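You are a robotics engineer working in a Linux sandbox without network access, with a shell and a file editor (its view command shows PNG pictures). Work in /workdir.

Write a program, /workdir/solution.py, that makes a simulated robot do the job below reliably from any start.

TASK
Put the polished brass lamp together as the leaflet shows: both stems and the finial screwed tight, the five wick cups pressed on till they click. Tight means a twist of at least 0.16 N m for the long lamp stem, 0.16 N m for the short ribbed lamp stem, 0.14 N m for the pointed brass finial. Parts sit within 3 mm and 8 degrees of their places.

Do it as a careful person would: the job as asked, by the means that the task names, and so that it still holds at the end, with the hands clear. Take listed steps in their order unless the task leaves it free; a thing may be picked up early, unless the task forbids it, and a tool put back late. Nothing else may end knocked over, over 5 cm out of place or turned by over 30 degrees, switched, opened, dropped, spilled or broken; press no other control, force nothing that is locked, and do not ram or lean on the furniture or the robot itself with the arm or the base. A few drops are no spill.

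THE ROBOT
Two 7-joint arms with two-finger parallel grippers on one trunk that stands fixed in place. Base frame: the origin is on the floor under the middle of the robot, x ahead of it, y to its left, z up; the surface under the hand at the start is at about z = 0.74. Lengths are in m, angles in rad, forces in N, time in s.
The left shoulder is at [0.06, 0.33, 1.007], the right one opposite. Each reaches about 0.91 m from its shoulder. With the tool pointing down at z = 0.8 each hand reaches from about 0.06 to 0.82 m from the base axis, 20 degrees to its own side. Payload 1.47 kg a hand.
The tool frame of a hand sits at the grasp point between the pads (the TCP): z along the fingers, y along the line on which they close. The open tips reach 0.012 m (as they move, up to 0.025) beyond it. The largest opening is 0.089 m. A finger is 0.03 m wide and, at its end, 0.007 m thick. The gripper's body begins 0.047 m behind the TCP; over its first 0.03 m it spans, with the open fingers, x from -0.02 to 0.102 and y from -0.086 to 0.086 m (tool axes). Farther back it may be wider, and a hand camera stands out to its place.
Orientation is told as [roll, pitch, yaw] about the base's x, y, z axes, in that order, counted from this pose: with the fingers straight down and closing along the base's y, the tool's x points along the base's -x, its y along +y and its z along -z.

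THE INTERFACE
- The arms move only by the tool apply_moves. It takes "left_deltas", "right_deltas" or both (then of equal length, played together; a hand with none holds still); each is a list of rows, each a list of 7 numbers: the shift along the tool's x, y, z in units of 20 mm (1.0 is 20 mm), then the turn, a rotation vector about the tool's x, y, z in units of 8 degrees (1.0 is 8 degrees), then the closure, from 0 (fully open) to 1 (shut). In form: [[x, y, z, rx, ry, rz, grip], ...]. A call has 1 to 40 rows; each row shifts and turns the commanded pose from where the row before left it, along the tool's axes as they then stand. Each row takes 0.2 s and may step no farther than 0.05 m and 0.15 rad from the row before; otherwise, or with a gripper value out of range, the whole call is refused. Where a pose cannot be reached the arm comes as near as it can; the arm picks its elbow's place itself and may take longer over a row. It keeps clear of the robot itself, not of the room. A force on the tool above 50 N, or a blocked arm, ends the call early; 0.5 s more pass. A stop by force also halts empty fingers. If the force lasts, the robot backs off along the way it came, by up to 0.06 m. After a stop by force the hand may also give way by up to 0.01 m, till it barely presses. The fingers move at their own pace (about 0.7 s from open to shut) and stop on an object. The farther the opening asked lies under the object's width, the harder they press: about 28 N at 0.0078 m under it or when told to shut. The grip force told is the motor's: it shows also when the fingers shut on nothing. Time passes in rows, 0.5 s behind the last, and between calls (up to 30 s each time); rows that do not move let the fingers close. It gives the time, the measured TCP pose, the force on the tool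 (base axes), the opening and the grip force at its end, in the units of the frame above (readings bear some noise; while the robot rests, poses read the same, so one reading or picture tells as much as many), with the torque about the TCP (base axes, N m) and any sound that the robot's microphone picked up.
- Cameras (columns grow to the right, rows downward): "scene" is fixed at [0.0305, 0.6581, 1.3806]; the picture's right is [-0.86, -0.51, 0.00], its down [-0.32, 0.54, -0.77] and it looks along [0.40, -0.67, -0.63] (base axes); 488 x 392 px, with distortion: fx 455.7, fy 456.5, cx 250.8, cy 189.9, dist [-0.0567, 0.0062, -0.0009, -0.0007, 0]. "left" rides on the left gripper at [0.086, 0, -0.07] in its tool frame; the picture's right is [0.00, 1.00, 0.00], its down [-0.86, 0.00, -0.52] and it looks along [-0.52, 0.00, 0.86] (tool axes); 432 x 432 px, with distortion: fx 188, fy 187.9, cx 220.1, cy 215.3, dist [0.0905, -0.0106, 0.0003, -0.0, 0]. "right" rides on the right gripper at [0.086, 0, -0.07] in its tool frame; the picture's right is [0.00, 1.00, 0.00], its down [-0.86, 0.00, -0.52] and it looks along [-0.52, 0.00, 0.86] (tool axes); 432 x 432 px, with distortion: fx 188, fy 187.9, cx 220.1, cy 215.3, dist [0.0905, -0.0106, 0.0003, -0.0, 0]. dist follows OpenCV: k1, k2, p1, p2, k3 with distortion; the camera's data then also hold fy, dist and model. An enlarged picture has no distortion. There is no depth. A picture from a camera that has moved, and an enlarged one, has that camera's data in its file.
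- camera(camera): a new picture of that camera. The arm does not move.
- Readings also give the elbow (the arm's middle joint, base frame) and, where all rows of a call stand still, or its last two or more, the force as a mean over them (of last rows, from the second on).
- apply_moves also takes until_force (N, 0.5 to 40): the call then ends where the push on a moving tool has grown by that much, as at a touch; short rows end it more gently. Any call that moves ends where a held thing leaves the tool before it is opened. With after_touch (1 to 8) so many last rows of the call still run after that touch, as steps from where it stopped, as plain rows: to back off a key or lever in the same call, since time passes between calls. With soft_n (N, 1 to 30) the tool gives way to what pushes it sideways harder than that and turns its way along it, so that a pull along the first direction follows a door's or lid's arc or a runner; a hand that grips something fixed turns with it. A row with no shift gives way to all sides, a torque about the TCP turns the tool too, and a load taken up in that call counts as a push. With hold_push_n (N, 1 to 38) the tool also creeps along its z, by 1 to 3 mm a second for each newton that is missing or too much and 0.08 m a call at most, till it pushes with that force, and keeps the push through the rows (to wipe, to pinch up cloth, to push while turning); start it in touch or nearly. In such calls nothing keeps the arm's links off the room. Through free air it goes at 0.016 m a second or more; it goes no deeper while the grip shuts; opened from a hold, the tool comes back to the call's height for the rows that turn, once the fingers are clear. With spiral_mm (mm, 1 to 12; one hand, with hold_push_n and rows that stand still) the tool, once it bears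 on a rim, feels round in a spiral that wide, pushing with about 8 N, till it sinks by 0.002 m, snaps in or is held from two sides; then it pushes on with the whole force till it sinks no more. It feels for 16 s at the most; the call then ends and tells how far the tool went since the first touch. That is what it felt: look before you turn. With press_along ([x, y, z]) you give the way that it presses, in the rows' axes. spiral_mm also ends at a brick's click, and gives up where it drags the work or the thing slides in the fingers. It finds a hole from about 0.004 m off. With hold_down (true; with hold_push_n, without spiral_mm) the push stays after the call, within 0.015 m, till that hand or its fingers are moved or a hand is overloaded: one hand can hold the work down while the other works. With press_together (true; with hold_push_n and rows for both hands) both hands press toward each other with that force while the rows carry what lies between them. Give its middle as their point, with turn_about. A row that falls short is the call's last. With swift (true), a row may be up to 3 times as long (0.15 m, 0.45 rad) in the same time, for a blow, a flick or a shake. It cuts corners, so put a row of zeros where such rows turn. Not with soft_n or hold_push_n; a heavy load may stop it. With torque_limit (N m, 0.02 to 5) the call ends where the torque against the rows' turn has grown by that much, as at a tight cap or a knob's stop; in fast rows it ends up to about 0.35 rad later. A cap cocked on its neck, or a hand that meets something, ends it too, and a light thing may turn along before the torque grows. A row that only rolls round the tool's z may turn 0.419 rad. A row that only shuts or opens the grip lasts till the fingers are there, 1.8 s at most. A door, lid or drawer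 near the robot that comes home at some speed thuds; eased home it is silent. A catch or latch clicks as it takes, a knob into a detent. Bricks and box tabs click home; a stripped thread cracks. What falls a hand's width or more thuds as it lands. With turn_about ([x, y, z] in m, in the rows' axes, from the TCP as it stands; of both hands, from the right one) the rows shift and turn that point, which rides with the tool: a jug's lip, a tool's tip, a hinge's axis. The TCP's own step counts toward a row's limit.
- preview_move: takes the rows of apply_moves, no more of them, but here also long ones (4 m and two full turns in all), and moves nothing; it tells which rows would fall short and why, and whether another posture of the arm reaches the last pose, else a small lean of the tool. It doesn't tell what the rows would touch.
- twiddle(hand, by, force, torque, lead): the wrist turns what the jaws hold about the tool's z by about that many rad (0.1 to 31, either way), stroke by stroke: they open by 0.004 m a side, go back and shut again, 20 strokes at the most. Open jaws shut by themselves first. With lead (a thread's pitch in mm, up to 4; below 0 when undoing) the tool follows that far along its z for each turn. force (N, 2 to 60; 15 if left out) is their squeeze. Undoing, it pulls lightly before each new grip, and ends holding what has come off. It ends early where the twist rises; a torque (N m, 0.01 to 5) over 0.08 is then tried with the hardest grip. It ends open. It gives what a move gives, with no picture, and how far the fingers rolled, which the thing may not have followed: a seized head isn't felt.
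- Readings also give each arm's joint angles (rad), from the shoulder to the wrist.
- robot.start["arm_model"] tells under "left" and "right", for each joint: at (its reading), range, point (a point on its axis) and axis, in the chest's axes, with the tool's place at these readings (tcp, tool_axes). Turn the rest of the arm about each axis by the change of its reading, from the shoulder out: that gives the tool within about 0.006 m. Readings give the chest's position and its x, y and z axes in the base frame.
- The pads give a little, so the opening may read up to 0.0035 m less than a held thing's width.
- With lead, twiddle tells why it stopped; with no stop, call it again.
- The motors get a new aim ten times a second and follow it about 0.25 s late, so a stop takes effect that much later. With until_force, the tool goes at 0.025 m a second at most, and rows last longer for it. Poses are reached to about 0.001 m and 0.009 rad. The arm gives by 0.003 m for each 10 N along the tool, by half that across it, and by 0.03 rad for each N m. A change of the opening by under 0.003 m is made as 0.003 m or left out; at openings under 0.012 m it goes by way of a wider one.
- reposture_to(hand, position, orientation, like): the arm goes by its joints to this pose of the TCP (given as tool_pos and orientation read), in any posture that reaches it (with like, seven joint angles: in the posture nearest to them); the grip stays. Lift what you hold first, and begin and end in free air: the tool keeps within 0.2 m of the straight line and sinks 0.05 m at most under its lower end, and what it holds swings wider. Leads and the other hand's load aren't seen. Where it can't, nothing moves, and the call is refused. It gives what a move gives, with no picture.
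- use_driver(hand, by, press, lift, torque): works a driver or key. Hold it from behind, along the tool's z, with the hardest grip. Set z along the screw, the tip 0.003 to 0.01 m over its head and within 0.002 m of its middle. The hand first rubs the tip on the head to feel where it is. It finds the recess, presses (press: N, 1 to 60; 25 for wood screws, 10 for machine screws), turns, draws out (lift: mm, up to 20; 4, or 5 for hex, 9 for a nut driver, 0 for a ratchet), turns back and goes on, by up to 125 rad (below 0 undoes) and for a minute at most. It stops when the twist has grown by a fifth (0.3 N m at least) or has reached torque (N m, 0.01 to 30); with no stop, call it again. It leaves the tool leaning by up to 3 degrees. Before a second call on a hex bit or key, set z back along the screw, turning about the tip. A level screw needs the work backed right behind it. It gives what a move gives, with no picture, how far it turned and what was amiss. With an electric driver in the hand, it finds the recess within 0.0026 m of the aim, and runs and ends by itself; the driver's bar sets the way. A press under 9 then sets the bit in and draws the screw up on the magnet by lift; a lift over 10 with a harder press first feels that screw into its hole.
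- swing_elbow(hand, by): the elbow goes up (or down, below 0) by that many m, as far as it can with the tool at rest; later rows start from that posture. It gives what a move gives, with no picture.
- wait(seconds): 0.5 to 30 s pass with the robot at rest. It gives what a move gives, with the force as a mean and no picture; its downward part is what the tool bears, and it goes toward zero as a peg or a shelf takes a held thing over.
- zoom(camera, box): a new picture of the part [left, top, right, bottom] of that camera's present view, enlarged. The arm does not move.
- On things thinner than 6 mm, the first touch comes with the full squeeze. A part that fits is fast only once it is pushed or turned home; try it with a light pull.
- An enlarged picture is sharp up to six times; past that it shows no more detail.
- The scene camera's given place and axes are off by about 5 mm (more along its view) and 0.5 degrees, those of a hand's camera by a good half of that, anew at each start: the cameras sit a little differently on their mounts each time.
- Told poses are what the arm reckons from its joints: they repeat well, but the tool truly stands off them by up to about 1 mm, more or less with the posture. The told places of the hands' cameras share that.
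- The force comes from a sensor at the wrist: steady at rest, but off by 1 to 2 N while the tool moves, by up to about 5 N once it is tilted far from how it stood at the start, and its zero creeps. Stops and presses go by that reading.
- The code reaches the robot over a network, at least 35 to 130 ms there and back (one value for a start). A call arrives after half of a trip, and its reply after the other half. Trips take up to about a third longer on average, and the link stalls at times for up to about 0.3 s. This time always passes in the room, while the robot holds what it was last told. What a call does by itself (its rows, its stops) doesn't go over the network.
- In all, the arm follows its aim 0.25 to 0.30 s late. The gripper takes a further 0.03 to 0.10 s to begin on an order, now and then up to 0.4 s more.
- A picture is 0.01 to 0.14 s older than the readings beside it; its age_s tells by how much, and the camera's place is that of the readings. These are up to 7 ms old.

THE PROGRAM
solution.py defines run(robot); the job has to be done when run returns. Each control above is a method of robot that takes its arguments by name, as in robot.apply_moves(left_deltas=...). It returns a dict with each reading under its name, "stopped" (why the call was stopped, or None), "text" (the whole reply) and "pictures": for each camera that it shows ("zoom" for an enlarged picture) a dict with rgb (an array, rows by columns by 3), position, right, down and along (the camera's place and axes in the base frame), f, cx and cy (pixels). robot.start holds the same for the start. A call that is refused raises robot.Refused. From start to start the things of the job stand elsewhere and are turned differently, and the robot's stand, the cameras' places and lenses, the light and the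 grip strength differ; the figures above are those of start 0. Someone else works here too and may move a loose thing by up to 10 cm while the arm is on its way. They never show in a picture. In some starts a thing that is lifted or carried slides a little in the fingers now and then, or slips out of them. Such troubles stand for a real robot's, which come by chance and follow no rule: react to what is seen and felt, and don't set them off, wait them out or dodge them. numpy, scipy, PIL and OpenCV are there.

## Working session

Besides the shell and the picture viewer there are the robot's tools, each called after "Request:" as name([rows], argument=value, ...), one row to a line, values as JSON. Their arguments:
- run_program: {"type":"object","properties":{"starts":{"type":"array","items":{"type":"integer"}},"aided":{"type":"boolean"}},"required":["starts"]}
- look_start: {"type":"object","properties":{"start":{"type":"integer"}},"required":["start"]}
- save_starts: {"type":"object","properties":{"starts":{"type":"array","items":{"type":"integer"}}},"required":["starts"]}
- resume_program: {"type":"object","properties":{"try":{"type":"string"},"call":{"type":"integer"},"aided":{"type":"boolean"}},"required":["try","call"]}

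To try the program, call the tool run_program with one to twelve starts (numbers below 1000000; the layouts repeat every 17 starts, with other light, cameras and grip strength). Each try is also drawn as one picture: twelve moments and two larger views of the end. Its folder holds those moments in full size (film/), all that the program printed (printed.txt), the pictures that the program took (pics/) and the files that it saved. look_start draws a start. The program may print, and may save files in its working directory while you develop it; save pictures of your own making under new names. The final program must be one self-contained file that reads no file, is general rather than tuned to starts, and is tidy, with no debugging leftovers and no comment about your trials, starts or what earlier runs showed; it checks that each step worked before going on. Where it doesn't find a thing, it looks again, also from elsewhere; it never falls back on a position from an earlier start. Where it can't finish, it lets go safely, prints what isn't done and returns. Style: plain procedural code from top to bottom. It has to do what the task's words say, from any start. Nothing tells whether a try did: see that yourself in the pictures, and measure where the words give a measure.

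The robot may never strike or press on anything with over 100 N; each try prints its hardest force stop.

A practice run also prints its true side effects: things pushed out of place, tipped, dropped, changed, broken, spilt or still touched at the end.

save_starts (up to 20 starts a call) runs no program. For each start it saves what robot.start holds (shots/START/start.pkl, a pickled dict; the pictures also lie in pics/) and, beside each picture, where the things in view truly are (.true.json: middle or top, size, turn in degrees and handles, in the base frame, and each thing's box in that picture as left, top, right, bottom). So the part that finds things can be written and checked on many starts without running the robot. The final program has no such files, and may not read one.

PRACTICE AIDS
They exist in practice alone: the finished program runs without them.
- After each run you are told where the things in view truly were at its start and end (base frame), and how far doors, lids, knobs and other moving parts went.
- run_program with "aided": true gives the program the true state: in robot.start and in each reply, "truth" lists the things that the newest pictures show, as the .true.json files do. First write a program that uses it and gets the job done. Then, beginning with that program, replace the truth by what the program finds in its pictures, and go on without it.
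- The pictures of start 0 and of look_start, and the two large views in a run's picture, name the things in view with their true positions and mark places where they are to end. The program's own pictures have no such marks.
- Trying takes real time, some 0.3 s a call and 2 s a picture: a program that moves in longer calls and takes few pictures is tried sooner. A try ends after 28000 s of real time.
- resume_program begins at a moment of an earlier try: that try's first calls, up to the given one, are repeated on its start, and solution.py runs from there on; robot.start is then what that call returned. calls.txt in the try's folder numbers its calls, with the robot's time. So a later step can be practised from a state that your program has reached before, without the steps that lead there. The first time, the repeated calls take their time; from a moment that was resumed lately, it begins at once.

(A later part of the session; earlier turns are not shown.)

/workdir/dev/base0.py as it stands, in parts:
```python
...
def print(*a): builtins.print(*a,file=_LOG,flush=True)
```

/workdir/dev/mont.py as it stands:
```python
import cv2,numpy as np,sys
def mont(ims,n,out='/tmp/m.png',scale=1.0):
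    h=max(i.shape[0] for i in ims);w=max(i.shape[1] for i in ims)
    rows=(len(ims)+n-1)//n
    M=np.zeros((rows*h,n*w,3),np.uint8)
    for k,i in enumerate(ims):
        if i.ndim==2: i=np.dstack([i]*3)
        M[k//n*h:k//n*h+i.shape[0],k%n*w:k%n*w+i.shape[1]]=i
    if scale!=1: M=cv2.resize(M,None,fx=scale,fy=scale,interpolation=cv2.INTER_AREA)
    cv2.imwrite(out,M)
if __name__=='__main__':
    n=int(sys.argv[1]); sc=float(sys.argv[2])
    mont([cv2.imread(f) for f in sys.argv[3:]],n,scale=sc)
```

Request:
run_program(starts=[0,1,2,3,4,5,6,7,8], aided=true)

```text
start 0: the program ran to its end; ended at 88 s after 116 calls; force stops 0; side effects: none; picture: runs/011_start0/film.png
truly, at the start (base frame, m): wide drip dish middle [0.513, 0.258, 0.762], turned -38.0 degrees; brass bead middle [0.327, 0.107, 0.762], turned 6.0 degrees; five-armed lamp ring middle [0.299, 0.243, 0.764], turned 110.0 degrees; brass bead middle [0.368, -0.093, 0.762], turned -164.0 degrees; five-lipped oil bowl middle [0.513, -0.204, 0.763], turned 94.0 degrees; long lamp stem middle [0.423, 0.115, 0.766], turned -80.0 degrees; short ribbed lamp stem middle [0.44, -0.091, 0.766], turned -21.0 degrees; small wick cup middle [0.235, -0.302, 0.765], turned -6.0 degrees; small wick cup middle [0.492, -0.12, 0.765], turned 150.0 degrees; small wick cup middle [0.266, -0.193, 0.765], turned -99.0 degrees; small wick cup middle [0.477, -0.333, 0.755], turned -129.0 degrees; small wick cup middle [0.429, -0.185, 0.765], turned 26.0 degrees; pointed brass finial middle [0.326, -0.382, 0.754], turned 32.0 degrees; brass lamp foot middle [0.429, 0.01, 0.799], turned 90.0 degrees; red felt board middle [0.389, 0.01, 0.746], turned -90.0 degrees; brass lamp leaflet middle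 [0.722, -0.152, 0.873], turned -92.0 degrees
truly, at the end (base frame, m): wide drip dish middle [0.513, 0.258, 0.762], turned -38.0 degrees; brass bead middle [0.327, 0.107, 0.762], turned 6.0 degrees; five-armed lamp ring middle [0.299, 0.243, 0.764], turned 110.0 degrees; brass bead middle [0.368, -0.093, 0.762], turned -164.0 degrees; five-lipped oil bowl middle [0.513, -0.204, 0.763], turned 94.0 degrees; long lamp stem middle [0.423, 0.115, 0.766], turned -80.0 degrees; short ribbed lamp stem middle [0.44, -0.091, 0.766], turned -21.0 degrees; small wick cup middle [0.235, -0.302, 0.765], turned -6.0 degrees; small wick cup middle [0.492, -0.12, 0.765], turned 150.0 degrees; small wick cup middle [0.266, -0.193, 0.765], turned -99.0 degrees; small wick cup middle [0.477, -0.333, 0.755], turned -129.0 degrees; small wick cup middle [0.429, -0.185, 0.765], turned 26.0 degrees; pointed brass finial middle [0.326, -0.382, 0.754], turned 32.0 degrees

start 1: the program ran to its end; ended at 81 s after 116 calls; force stops 0; side effects: none; picture: runs/011_start1/film.png
truly, at the start (base frame, m): wide drip dish middle [0.544, 0.234, 0.762], turned 5.0 degrees; brass bead middle [0.289, 0.157, 0.762], turned 6.0 degrees; five-armed lamp ring middle [0.334, 0.36, 0.764], turned 75.0 degrees; brass bead middle [0.236, 0.106, 0.762], turned -5.0 degrees; five-lipped oil bowl middle [0.485, -0.092, 0.763], turned -172.0 degrees; long lamp stem middle [0.391, 0.164, 0.769], turned 116.0 degrees; short ribbed lamp stem middle [0.244, -0.195, 0.766], turned 44.0 degrees; small wick cup middle [0.323, -0.047, 0.765], turned 66.0 degrees; small wick cup middle [0.215, 0.166, 0.755], turned 90.0 degrees; small wick cup middle [0.346, -0.302, 0.753],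 turned -81.0 degrees; small wick cup middle [0.433, -0.294, 0.753], turned 169.0 degrees; small wick cup middle [0.328, -0.227, 0.765], turned 162.0 degrees; pointed brass finial middle [0.262, -0.089, 0.765], turned -18.0 degrees; brass lamp foot middle [0.429, 0.06, 0.799], turned 90.0 degrees; red felt board middle [0.389, 0.06, 0.746], turned -90.0 degrees; brass lamp leaflet middle [0.726, -0.203, 0.873], turned -98.0 degrees
truly, at the end (base frame, m): wide drip dish middle [0.544, 0.234, 0.762], turned 5.0 degrees; brass bead middle [0.289, 0.157, 0.762], turned 6.0 degrees; five-armed lamp ring middle [0.334, 0.36, 0.764], turned 75.0 degrees; brass bead middle [0.236, 0.106, 0.762], turned -5.0 degrees; five-lipped oil bowl middle [0.485, -0.092, 0.763], turned -172.0 degrees; long lamp stem middle [0.391, 0.164, 0.769], turned 116.0 degrees; short ribbed lamp stem middle [0.244, -0.195, 0.766], turned 44.0 degrees; small wick cup middle [0.323, -0.047, 0.765], turned 66.0 degrees; small wick cup middle [0.215, 0.166, 0.755], turned 90.0 degrees; small wick cup middle [0.346, -0.302, 0.753], turned -81.0 degrees; small wick cup middle [0.433, -0.294, 0.753], turned 169.0 degrees; small wick cup middle [0.328, -0.227, 0.765], turned 162.0 degrees; pointed brass finial middle [0.262, -0.089, 0.765], turned -18.0 degrees

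start 2: the program ran to its end; ended at 86 s after 116 calls; force stops 0; side effects: none; picture: runs/011_start2/film.png
truly, at the start (base frame, m): wide drip dish middle [0.593, 0.198, 0.762], turned -138.0 degrees; brass bead middle [0.337, 0.031, 0.762], turned 166.0 degrees; five-armed lamp ring middle [0.416, 0.171, 0.764], turned 85.0 degrees; brass bead middle [0.577, -0.156, 0.762], turned -21.0 degrees; five-lipped oil bowl middle [0.578, -0.263, 0.763], turned -106.0 degrees; long lamp stem middle [0.345, -0.043, 0.767], turned 7.0 degrees; short ribbed lamp stem middle [0.397, -0.147, 0.766], turned 173.0 degrees; small wick cup middle [0.289, -0.271, 0.765], turned 169.0 degrees; small wick cup middle [0.306, -0.172, 0.765], turned 135.0 degrees; small wick cup middle [0.388, -0.214, 0.765], turned -86.0 degrees; small wick cup middle [0.416, -0.403, 0.753], turned 148.0 degrees; small wick cup middle [0.352, -0.385, 0.755], turned -152.0 degrees; pointed brass finial middle [0.482, -0.389, 0.754], turned -162.0 degrees; brass lamp foot middle [0.479, -0.04, 0.799], turned 90.0 degrees; red felt board middle [0.439, -0.04, 0.746], turned -90.0 degrees
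truly, at the end (base frame, m): wide drip dish middle [0.593, 0.198, 0.762], turned -138.0 degrees; brass bead middle [0.337, 0.031, 0.762], turned 166.0 degrees; five-armed lamp ring middle [0.416, 0.171, 0.764], turned 85.0 degrees; brass bead middle [0.577, -0.156, 0.762], turned -21.0 degrees; five-lipped oil bowl middle [0.578, -0.263, 0.763], turned -106.0 degrees; long lamp stem middle [0.345, -0.043, 0.767], turned 7.0 degrees; short ribbed lamp stem middle [0.397, -0.147, 0.766], turned 173.0 degrees; small wick cup middle [0.289, -0.271, 0.765], turned 169.0 degrees; small wick cup middle [0.306, -0.172, 0.765], turned 135.0 degrees; small wick cup middle [0.388, -0.214, 0.765], turned -86.0 degrees; small wick cup middle [0.416, -0.403, 0.753], turned 148.0 degrees; small wick cup middle [0.352, -0.385, 0.755], turned -152.0 degrees; pointed brass finial middle [0.482, -0.389, 0.754], turned -162.0 degrees

start 3: the program ran to its end; ended at 76 s after 116 calls; force stops 0; side effects: none; picture: runs/011_start3/film.png
truly, at the start (base frame, m): wide drip dish middle [0.564, 0.242, 0.762], turned -114.0 degrees; brass bead middle [0.588, 0.022, 0.762], turned 123.0 degrees; five-armed lamp ring middle [0.373, 0.157, 0.764], turned -84.0 degrees; brass bead middle [0.298, -0.01, 0.762], turned -9.0 degrees; five-lipped oil bowl middle [0.502, -0.369, 0.763], turned 57.0 degrees; long lamp stem middle [0.563, 0.089, 0.767], turned -108.0 degrees; short ribbed lamp stem middle [0.584, -0.179, 0.766], turned -46.0 degrees; small wick cup middle [0.286, -0.136, 0.765], turned 98.0 degrees; small wick cup middle [0.34, -0.118, 0.765], turned 105.0 degrees; small wick cup middle [0.307, -0.225, 0.765], turned 3.0 degrees; small wick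 cup middle [0.305, -0.34, 0.765], turned 153.0 degrees; small wick cup middle [0.392, -0.409, 0.753], turned -73.0 degrees; pointed brass finial middle [0.363, -0.198, 0.765], turned -99.0 degrees; brass lamp foot middle [0.479, -0.04, 0.799], turned 90.0 degrees; red felt board middle [0.439, -0.04, 0.746], turned -90.0 degrees; brass lamp leaflet middle [0.777, -0.237, 0.873], turned -92.0 degrees
truly, at the end (base frame, m): wide drip dish middle [0.564, 0.242, 0.762], turned -114.0 degrees; brass bead middle [0.588, 0.022, 0.762], turned 123.0 degrees; five-armed lamp ring middle [0.373, 0.157, 0.764], turned -84.0 degrees; brass bead middle [0.298, -0.01, 0.762], turned -9.0 degrees; five-lipped oil bowl middle [0.502, -0.369, 0.763], turned 57.0 degrees; long lamp stem middle [0.563, 0.089, 0.767], turned -108.0 degrees; short ribbed lamp stem middle [0.584, -0.179, 0.766], turned -46.0 degrees; small wick cup middle [0.286, -0.136, 0.765], turned 98.0 degrees; small wick cup middle [0.34, -0.118, 0.765], turned 105.0 degrees; small wick cup middle [0.307, -0.225, 0.765], turned 3.0 degrees; small wick cup middle [0.305, -0.34, 0.765], turned 153.0 degrees; small wick cup middle [0.392, -0.409, 0.753], turned -73.0 degrees; pointed brass finial middle [0.363, -0.198, 0.765], turned -99.0 degrees

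start 4: the program ran to its end; ended at 89 s after 116 calls; force stops 0; side effects: none; picture: runs/011_start4/film.png
truly, at the start (base frame, m): wide drip dish middle [0.668, 0.249, 0.762], turned -155.0 degrees; brass bead middle [0.481, -0.036, 0.762], turned -6.0 degrees; five-armed lamp ring middle [0.449, 0.193, 0.764], turned 110.0 degrees; brass bead middle [0.717, -0.148, 0.75], turned 1.0 degrees; five-lipped oil bowl middle [0.642, -0.359, 0.763], turned -87.0 degrees; long lamp stem middle [0.694, -0.067, 0.766], turned 135.0 degrees; short ribbed lamp stem middle [0.472, -0.109, 0.766], turned -2.0 degrees; small wick cup middle [0.426, 0.06, 0.765], turned 77.0 degrees; small wick cup middle [0.423, -0.037, 0.765], turned -52.0 degrees; small wick cup middle [0.512, -0.252, 0.765], turned -121.0 degrees; small wick cup middle [0.517, -0.386, 0.753], turned 10.0 degrees; small wick cup middle [0.485, -0.325, 0.765], turned 41.0 degrees; pointed brass finial middle [0.417, -0.212, 0.766], turned 59.0 degrees; red felt board middle [0.539, -0.04, 0.746], turned -90.0 degrees; brass lamp foot middle [0.579, -0.04, 0.799], turned 90.0 degrees; brass lamp leaflet middle [0.873, -0.244, 0.873], turned -87.0 degrees
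truly, at the end (base frame, m): wide drip dish middle [0.668, 0.249, 0.762], turned -155.0 degrees; brass bead middle [0.481, -0.036, 0.762], turned -6.0 degrees; five-armed lamp ring middle [0.449, 0.193, 0.764], turned 110.0 degrees; brass bead middle [0.717, -0.148, 0.75], turned 1.0 degrees; five-lipped oil bowl middle [0.642, -0.359, 0.763], turned -87.0 degrees; long lamp stem middle [0.694, -0.067, 0.766], turned 135.0 degrees; short ribbed lamp stem middle [0.472, -0.109, 0.766], turned -2.0 degrees; small wick cup middle [0.426, 0.06, 0.765], turned 77.0 degrees; small wick cup middle [0.423, -0.037, 0.765], turned -52.0 degrees; small wick cup middle [0.512, -0.252, 0.765], turned -121.0 degrees; small wick cup middle [0.517, -0.386, 0.753], turned 10.0 degrees; small wick cup middle [0.485, -0.325, 0.765], turned 41.0 degrees; pointed brass finial middle [0.417, -0.212, 0.766], turned 59.0 degrees

start 5: the program ran to its end; ended at 83 s after 116 calls; force stops 0; side effects: none; picture: runs/011_start5/film.png
truly, at the start (base frame, m): wide drip dish middle [0.586, 0.247, 0.762], turned -13.0 degrees; brass bead middle [0.355, 0.128, 0.762], turned 165.0 degrees; five-armed lamp ring middle [0.349, 0.243, 0.764], turned 110.0 degrees; brass bead middle [0.338, -0.031, 0.762], turned 9.0 degrees; five-lipped oil bowl middle [0.492, -0.332, 0.759], turned 127.0 degrees; long lamp stem middle [0.475, 0.143, 0.767], turned 21.0 degrees; short ribbed lamp stem middle [0.638, -0.08, 0.754], turned -28.0 degrees; small wick cup middle [0.291, 0.045, 0.765], turned 17.0 degrees; small wick cup middle [0.331, -0.096, 0.765], turned -117.0 degrees; small wick cup middle [0.364, -0.334, 0.755], turned -135.0 degrees; small wick cup middle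 [0.31, -0.154, 0.765], turned 165.0 degrees; small wick cup middle [0.3, -0.225, 0.765], turned 88.0 degrees; pointed brass finial middle [0.42, -0.15, 0.765], turned 36.0 degrees; brass lamp foot middle [0.479, 0.01, 0.799], turned 90.0 degrees; red felt board middle [0.439, 0.01, 0.746], turned -90.0 degrees; brass lamp leaflet middle [0.77, -0.259, 0.873], turned -87.0 degrees
truly, at the end (base frame, m): wide drip dish middle [0.586, 0.247, 0.762], turned -13.0 degrees; brass bead middle [0.355, 0.128, 0.762], turned 165.0 degrees; five-armed lamp ring middle [0.349, 0.243, 0.764], turned 110.0 degrees; brass bead middle [0.338, -0.031, 0.762], turned 9.0 degrees; five-lipped oil bowl middle [0.492, -0.332, 0.759], turned 127.0 degrees; long lamp stem middle [0.475, 0.143, 0.767], turned 21.0 degrees; short ribbed lamp stem middle [0.638, -0.08, 0.754], turned -28.0 degrees; small wick cup middle [0.291, 0.045, 0.765], turned 17.0 degrees; small wick cup middle [0.331, -0.096, 0.765], turned -117.0 degrees; small wick cup middle [0.364, -0.334, 0.755], turned -135.0 degrees; small wick cup middle [0.31, -0.154, 0.765], turned 165.0 degrees; small wick cup middle [0.3, -0.225, 0.765], turned 88.0 degrees; pointed brass finial middle [0.42, -0.15, 0.765], turned 36.0 degrees

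start 6: the program ran to its end; ended at 83 s after 116 calls; force stops 0; side effects: none; picture: runs/011_start6/film.png
truly, at the start (base frame, m): wide drip dish middle [0.49, 0.343, 0.762], turned -143.0 degrees; brass bead middle [0.327, 0.149, 0.762], turned -12.0 degrees; five-armed lamp ring middle [0.287, 0.349, 0.764], turned 168.0 degrees; brass bead middle [0.25, -0.02, 0.762], turned -124.0 degrees; five-lipped oil bowl middle [0.404, -0.059, 0.763], turned 71.0 degrees; long lamp stem middle [0.619, 0.237, 0.755], turned -162.0 degrees; short ribbed lamp stem middle [0.323, 0.06, 0.766], turned -74.0 degrees; small wick cup middle [0.238, 0.168, 0.765], turned -101.0 degrees; small wick cup middle [0.511, -0.025, 0.765], turned 32.0 degrees; small wick cup middle [0.306, -0.15, 0.765], turned 120.0 degrees; small wick cup middle [0.315, -0.251, 0.753], turned 2.0 degrees; small wick cup middle [0.428, -0.236, 0.755], turned -159.0 degrees; pointed brass finial middle [0.568, -0.079, 0.753], turned -32.0 degrees; brass lamp foot middle [0.429, 0.11, 0.799], turned 90.0 degrees; red felt board middle [0.389, 0.11, 0.746], turned -90.0 degrees; teal t-shirt middle [0.778, 0.39, 0.775], its own corners (two of the hem, then the upper outer ends) [[0.697, 0.395, 0.742], [0.773, 0.413, 0.741], [0.794, 0.292, 0.741], [0.717, 0.463, 0.743]], the middle of its top edge [0.87, 0.338, 0.742], 17% lying open
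truly, at the end (base frame, m): wide drip dish middle [0.49, 0.343, 0.762], turned -143.0 degrees; brass bead middle [0.327, 0.149, 0.762], turned -12.0 degrees; five-armed lamp ring middle [0.287, 0.349, 0.764], turned 168.0 degrees; brass bead middle [0.25, -0.02, 0.762], turned -124.0 degrees; five-lipped oil bowl middle [0.404, -0.059, 0.763], turned 71.0 degrees; long lamp stem middle [0.619, 0.237, 0.755], turned -162.0 degrees; short ribbed lamp stem middle [0.323, 0.06, 0.766], turned -74.0 degrees; small wick cup middle [0.238, 0.168, 0.765], turned -101.0 degrees; small wick cup middle [0.511, -0.025, 0.765], turned 32.0 degrees; small wick cup middle [0.306, -0.15, 0.765], turned 120.0 degrees; small wick cup middle [0.315, -0.251, 0.753], turned 2.0 degrees; small wick cup middle [0.428, -0.236, 0.755], turned -159.0 degrees; pointed brass finial middle [0.568, -0.079, 0.753], turned -32.0 degrees

start 7: the program ran to its end; ended at 80 s after 116 calls; force stops 0; side effects: none; picture: runs/011_start7/film.png
truly, at the start (base frame, m): wide drip dish middle [0.611, 0.251, 0.762], turned -50.0 degrees; brass bead middle [0.502, 0.077, 0.762], turned -152.0 degrees; five-armed lamp ring middle [0.399, 0.193, 0.764], turned 110.0 degrees; brass bead middle [0.462, -0.164, 0.762], turned 67.0 degrees; five-lipped oil bowl middle [0.577, -0.206, 0.763], turned 7.0 degrees; long lamp stem middle [0.651, -0.035, 0.765], turned 52.0 degrees; short ribbed lamp stem middle [0.368, -0.029, 0.766], turned 21.0 degrees; small wick cup middle [0.394, -0.1, 0.765], turned 90.0 degrees; small wick cup middle [0.335, -0.108, 0.765], turned -74.0 degrees; small wick cup middle [0.482, -0.295, 0.765], turned 8.0 degrees; small wick cup middle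 [0.571, -0.394, 0.755], turned -18.0 degrees; small wick cup middle [0.356, -0.18, 0.765], turned -135.0 degrees; pointed brass finial middle [0.645, -0.296, 0.765], turned -165.0 degrees; brass lamp foot middle [0.529, -0.04, 0.799], turned 90.0 degrees; red felt board middle [0.489, -0.04, 0.746], turned -90.0 degrees; brass lamp leaflet middle [0.823, -0.323, 0.873], turned -91.0 degrees
truly, at the end (base frame, m): wide drip dish middle [0.611, 0.251, 0.762], turned -50.0 degrees; brass bead middle [0.502, 0.077, 0.762], turned -152.0 degrees; five-armed lamp ring middle [0.399, 0.193, 0.764], turned 110.0 degrees; brass bead middle [0.462, -0.164, 0.762], turned 67.0 degrees; five-lipped oil bowl middle [0.577, -0.206, 0.763], turned 7.0 degrees; long lamp stem middle [0.651, -0.035, 0.765], turned 52.0 degrees; short ribbed lamp stem middle [0.368, -0.029, 0.766], turned 21.0 degrees; small wick cup middle [0.394, -0.1, 0.765], turned 90.0 degrees; small wick cup middle [0.335, -0.108, 0.765], turned -74.0 degrees; small wick cup middle [0.482, -0.295, 0.765], turned 8.0 degrees; small wick cup middle [0.571, -0.394, 0.755], turned -18.0 degrees; small wick cup middle [0.356, -0.18, 0.765], turned -135.0 degrees; pointed brass finial middle [0.645, -0.296, 0.765], turned -165.0 degrees

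start 8: the program ran to its end; ended at 83 s after 116 calls; force stops 0; side effects: none; picture: runs/011_start8/film.png
truly, at the start (base frame, m): wide drip dish middle [0.491, 0.278, 0.762], turned 138.0 degrees; brass bead middle [0.543, 0.085, 0.762], turned 8.0 degrees; five-armed lamp ring middle [0.299, 0.243, 0.764], turned 110.0 degrees; brass bead middle [0.404, -0.11, 0.762], turned 90.0 degrees; five-lipped oil bowl middle [0.516, -0.332, 0.759], turned -25.0 degrees; long lamp stem middle [0.319, 0.079, 0.766], turned 43.0 degrees; short ribbed lamp stem middle [0.287, -0.111, 0.766], turned 174.0 degrees; small wick cup middle [0.294, -0.05, 0.765], turned 90.0 degrees; small wick cup middle [0.236, -0.066, 0.765], turned 50.0 degrees; small wick cup middle [0.54, -0.227, 0.765], turned -135.0 degrees; small wick cup middle [0.38, -0.19, 0.765], turned 39.0 degrees; small wick cup middle [0.562, -0.165, 0.755], turned -91.0 degrees; pointed brass finial middle [0.38, -0.354, 0.753], turned -58.0 degrees; brass lamp foot middle [0.429, 0.01, 0.799], turned 90.0 degrees; red felt board middle [0.389, 0.01, 0.746], turned -90.0 degrees; brass lamp leaflet middle [0.734, -0.263, 0.873], turned -100.0 degrees
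truly, at the end (base frame, m): wide drip dish middle [0.491, 0.278, 0.762], turned 138.0 degrees; brass bead middle [0.543, 0.085, 0.762], turned 8.0 degrees; five-armed lamp ring middle [0.299, 0.243, 0.764], turned 110.0 degrees; brass bead middle [0.404, -0.11, 0.762], turned 90.0 degrees; five-lipped oil bowl middle [0.516, -0.332, 0.759], turned -25.0 degrees; long lamp stem middle [0.319, 0.079, 0.766], turned 43.0 degrees; short ribbed lamp stem middle [0.287, -0.111, 0.766], turned 174.0 degrees; small wick cup middle [0.294, -0.05, 0.765], turned 90.0 degrees; small wick cup middle [0.236, -0.066, 0.765], turned 50.0 degrees; small wick cup middle [0.54, -0.227, 0.765], turned -135.0 degrees; small wick cup middle [0.38, -0.19, 0.765], turned 39.0 degrees; small wick cup middle [0.562, -0.165, 0.755], turned -91.0 degrees; pointed brass finial middle [0.38, -0.354, 0.753], turned -58.0 degrees
```

```bash
cd /workdir/dev; ls ../runs; cut -c1-230 ../runs/011_start4/dev.txt; cat > /tmp/v1.py <<'E'
import pickle,numpy as np,cv2,sys
sys.path.insert(0,'/workdir/dev')
from mont import mont
L=pickle.load(open(f'/workdir/runs/011_start6/log.pkl','rb'))
mont([e['pic']['rgb'][...,::-1] for e in L if 'box' not in e],5,scale=0.8)
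for e in L[1:7]: print(e['box'],e['pic']['rgb'].shape,e['pic']['f'],e['pic']['cx'],e['pic']['cy'])
E
python3 /tmp/v1.py
```

```text
002_start7
003_start0
004_start0
005_start17
006_start17
006_start34
006_start51
006_start68
007_start17
007_start68
008_start68
009_start68
010_start68
011_start0
011_start1
011_start2
011_start3
011_start4
011_start5
011_start6
011_start7
011_start8
left t=11.8 p=[0.2997, 0.3305, 1.0406] o=[-0.004, -0.002, 0.0] F=[0.1, 0.2, -0.6] T=[-0.03, 0.0, 0.0] w=0.0888 gf=0.0 {} [1.052, -1.136, -0.586, 2.461, -0.532, 1.717, -2.45]
left t=16.6 p=[0.3006, 0.0908, 1.0401] o=[-0.002, 0.005, -0.002] F=[-0.1, 0.2, -0.2] T=[-0.03, -0.03, 0.0] w=0.0888 gf=0.0 {} [1.37, -0.545, -0.464, 2.274, -0.234, 1.368, -2.129]
left t=22.1 p=[0.5503, 0.1203, 1.0498] o=[-0.002, 0.005, 0.004] F=[-0.3, -0.2, 0.0] T=[0.03, -0.05, 0.0] w=0.0888 gf=0.0 {} [1.196, 0.297, -0.941, 1.56, 0.244, 1.414, -2.901]
left t=32.0 p=[0.4701, 0.1394, 1.0394] o=[-0.004, 0.005, -3.14] F=[-0.2, -0.1, -0.1] T=[0.02, -0.03, 0.0] w=0.0888 gf=0.0 {} [1.532, -0.188, -1.011, 1.936, -0.171, 1.309, 0.576]
left t=37.7 p=[0.5002, 0.32, 1.0493] o=[-0.002, -0.297, -1.574] F=[-0.9, 0.0, 0.1] T=[0.01, -0.14, 0.05] w=0.0888 gf=0.0 {} [1.117, -0.302, -1.101, 1.96, 0.03, 1.314, 1.593]
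left t=49.5 p=[0.28, 0.5196, 1.1008] o=[0.002, 0.002, 0.004] F=[-0.2, -0.2, -0.2] T=[0.03, -0.03, -0.01] w=0.0888 gf=0.1 {} [1.496, -1.614, -0.476, 2.03, -0.911, 2.527, -2.429]
right t=53.1 p=[0.3001, -0.3305, 1.04] o=[0.002, 0.0, 0.002] F=[-0.1, 0.0, 0.2] T=[0.0, -0.01, 0.01] w=0.0888 gf=0.0 {} [-1.105, -1.159, 0.602, 2.454, 0.555, 1.742, 2.407]
right t=59.4 p=[0.2991, -0.0886, 1.0396] o=[0.003, 0.0, 0.002] F=[0.0, 0.0, 0.0] T=[-0.01, 0.0, 0.01] w=0.0888 gf=0.1 {} [-0.916, -1.342, 0.852, 2.175, 0.93, 1.981, 2.965]
right t=65.6 p=[0.5496, -0.1209, 1.0504] o=[-0.002, -0.002, 0.002] F=[-0.1, 0.0, -0.1] T=[-0.01, -0.01, 0.01] w=0.0888 gf=0.1 {} [-1.719, -1.011, 1.326, 1.497, 1.011, 1.815, 2.923]
right t=70.4 p=[0.5428, -0.1222, 1.0492] o=[0.0, 0.002, -0.281] F=[0.0, -0.1, 0.3] T=[0.01, 0.0, 0.01] w=0.0888 gf=0.1 {'right hand out of reach, approached as far as the arm can': 'row 1 (row 1: joint 7 at its end (1 is at the sh
right t=76.5 p=[0.5, -0.3207, 1.0492] o=[-0.002, -0.3, 1.571] F=[-0.6, -0.1, 0.2] T=[0.0, -0.1, -0.01] w=0.0888 gf=0.1 {} [-2.173, -1.33, 0.949, 1.824, 1.337, 2.332, 0.646]
right t=88.6 p=[0.2802, -0.5196, 1.1003] o=[0.004, 0.0, 0.0] F=[0.1, -0.1, 0.2] T=[0.02, 0.03, 0.0] w=0.0888 gf=0.0 {} [0.7, -1.091, -0.693, 2.145, -0.639, 1.899, -3.042]
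[0, 0, 144, 144] (432, 432, 3) 616.4 658.9 645.2
[144, 0, 288, 144] (432, 432, 3) 577.7 227.9 619.9
[288, 0, 432, 144] (432, 432, 3) 615.8 -203.5 645.7
[0, 144, 144, 288] (432, 432, 3) 578.4 620.7 214.0
[144, 144, 288, 288] (432, 432, 3) 570.8 227.8 213.8
[288, 144, 432, 288] (432, 432, 3) 576.8 -185.4 213.8
```

View /tmp/m.png

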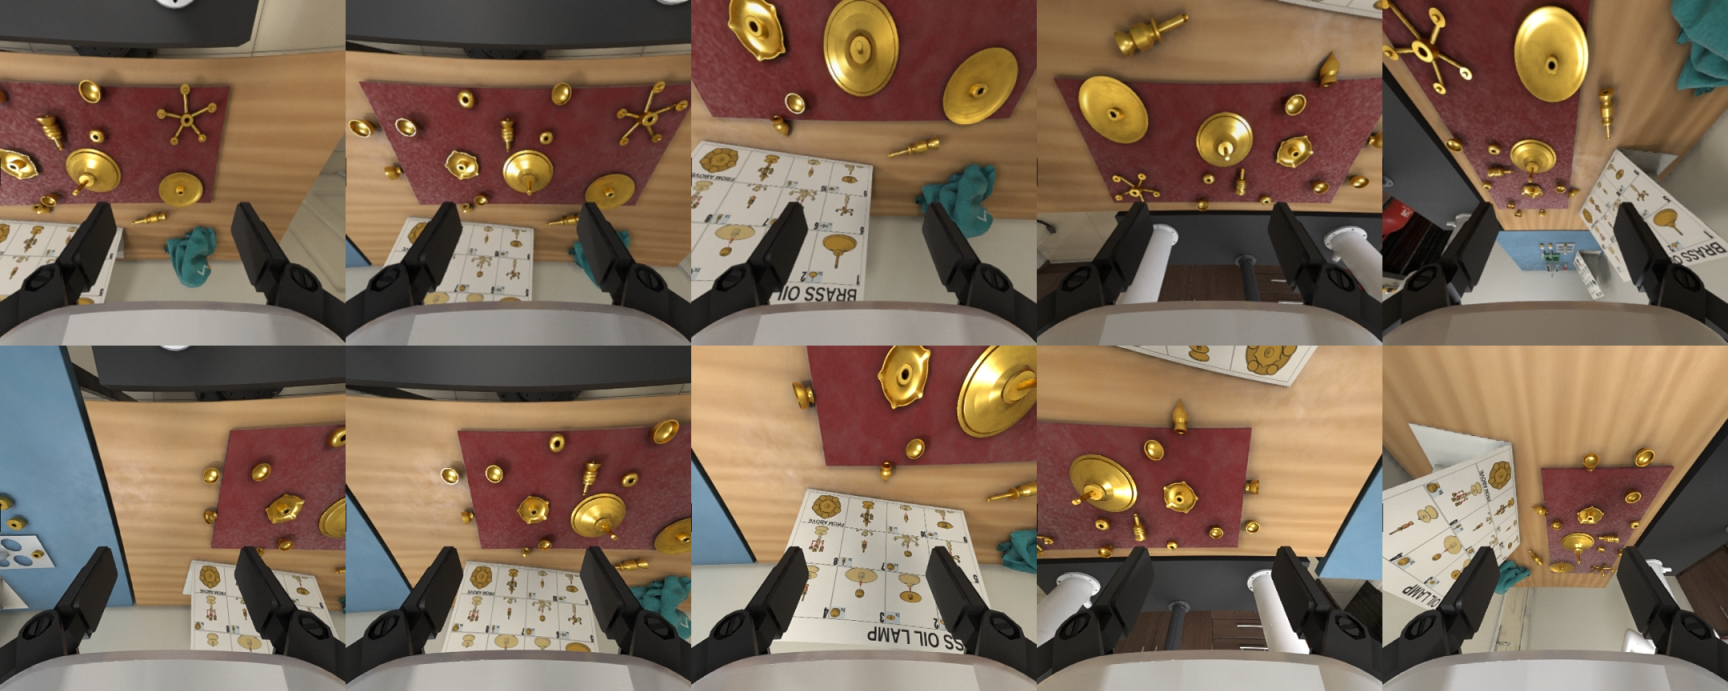

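```bash
cd /workdir/dev; cat > /tmp/v1.py <<'E'
import pickle,numpy as np,cv2,sys,json
sys.path.insert(0,'/workdir/dev')
from mont import mont
np.set_printoptions(precision=2,suppress=True,linewidth=170)
ims=[]
for k in range(9):
  L=pickle.load(open(f'/workdir/runs/011_start{k}/log.pkl','rb'))
  for h in('left','right'):
    H=np.zeros((150,200))
    for e in L:
      if e['cam']!=h or 'box' not in e: continue
      f=cv2.GaussianBlur(e['pic']['rgb'].astype(np.float32),(0,0),0.8)+6
      a=np.log(f[...,0]/f[...,1]);y=np.log(f[...,1]/f[...,2]); m=f.max(2)>50
      H+=np.histogram2d(y[m],a[m],[150,200],[[-0.3,1.7],[-0.5,1.5]])[0]
    im=cv2.applyColorMap(np.clip(np.log1p(H)*24,0,255).astype(np.uint8),cv2.COLORMAP_JET)[::-1].copy()
    im=cv2.resize(im,None,fx=1.5,fy=2,interpolation=cv2.INTER_NEAREST)
    for v in(0,0.5,1.0): im[int(300-(v+0.3)*150),::3]=255; im[::3,int((v+0.5)*150)]=255
    ims.append(im)
mont(ims,6)
E
python3 /tmp/v1.py
```

```text
(no output)
```

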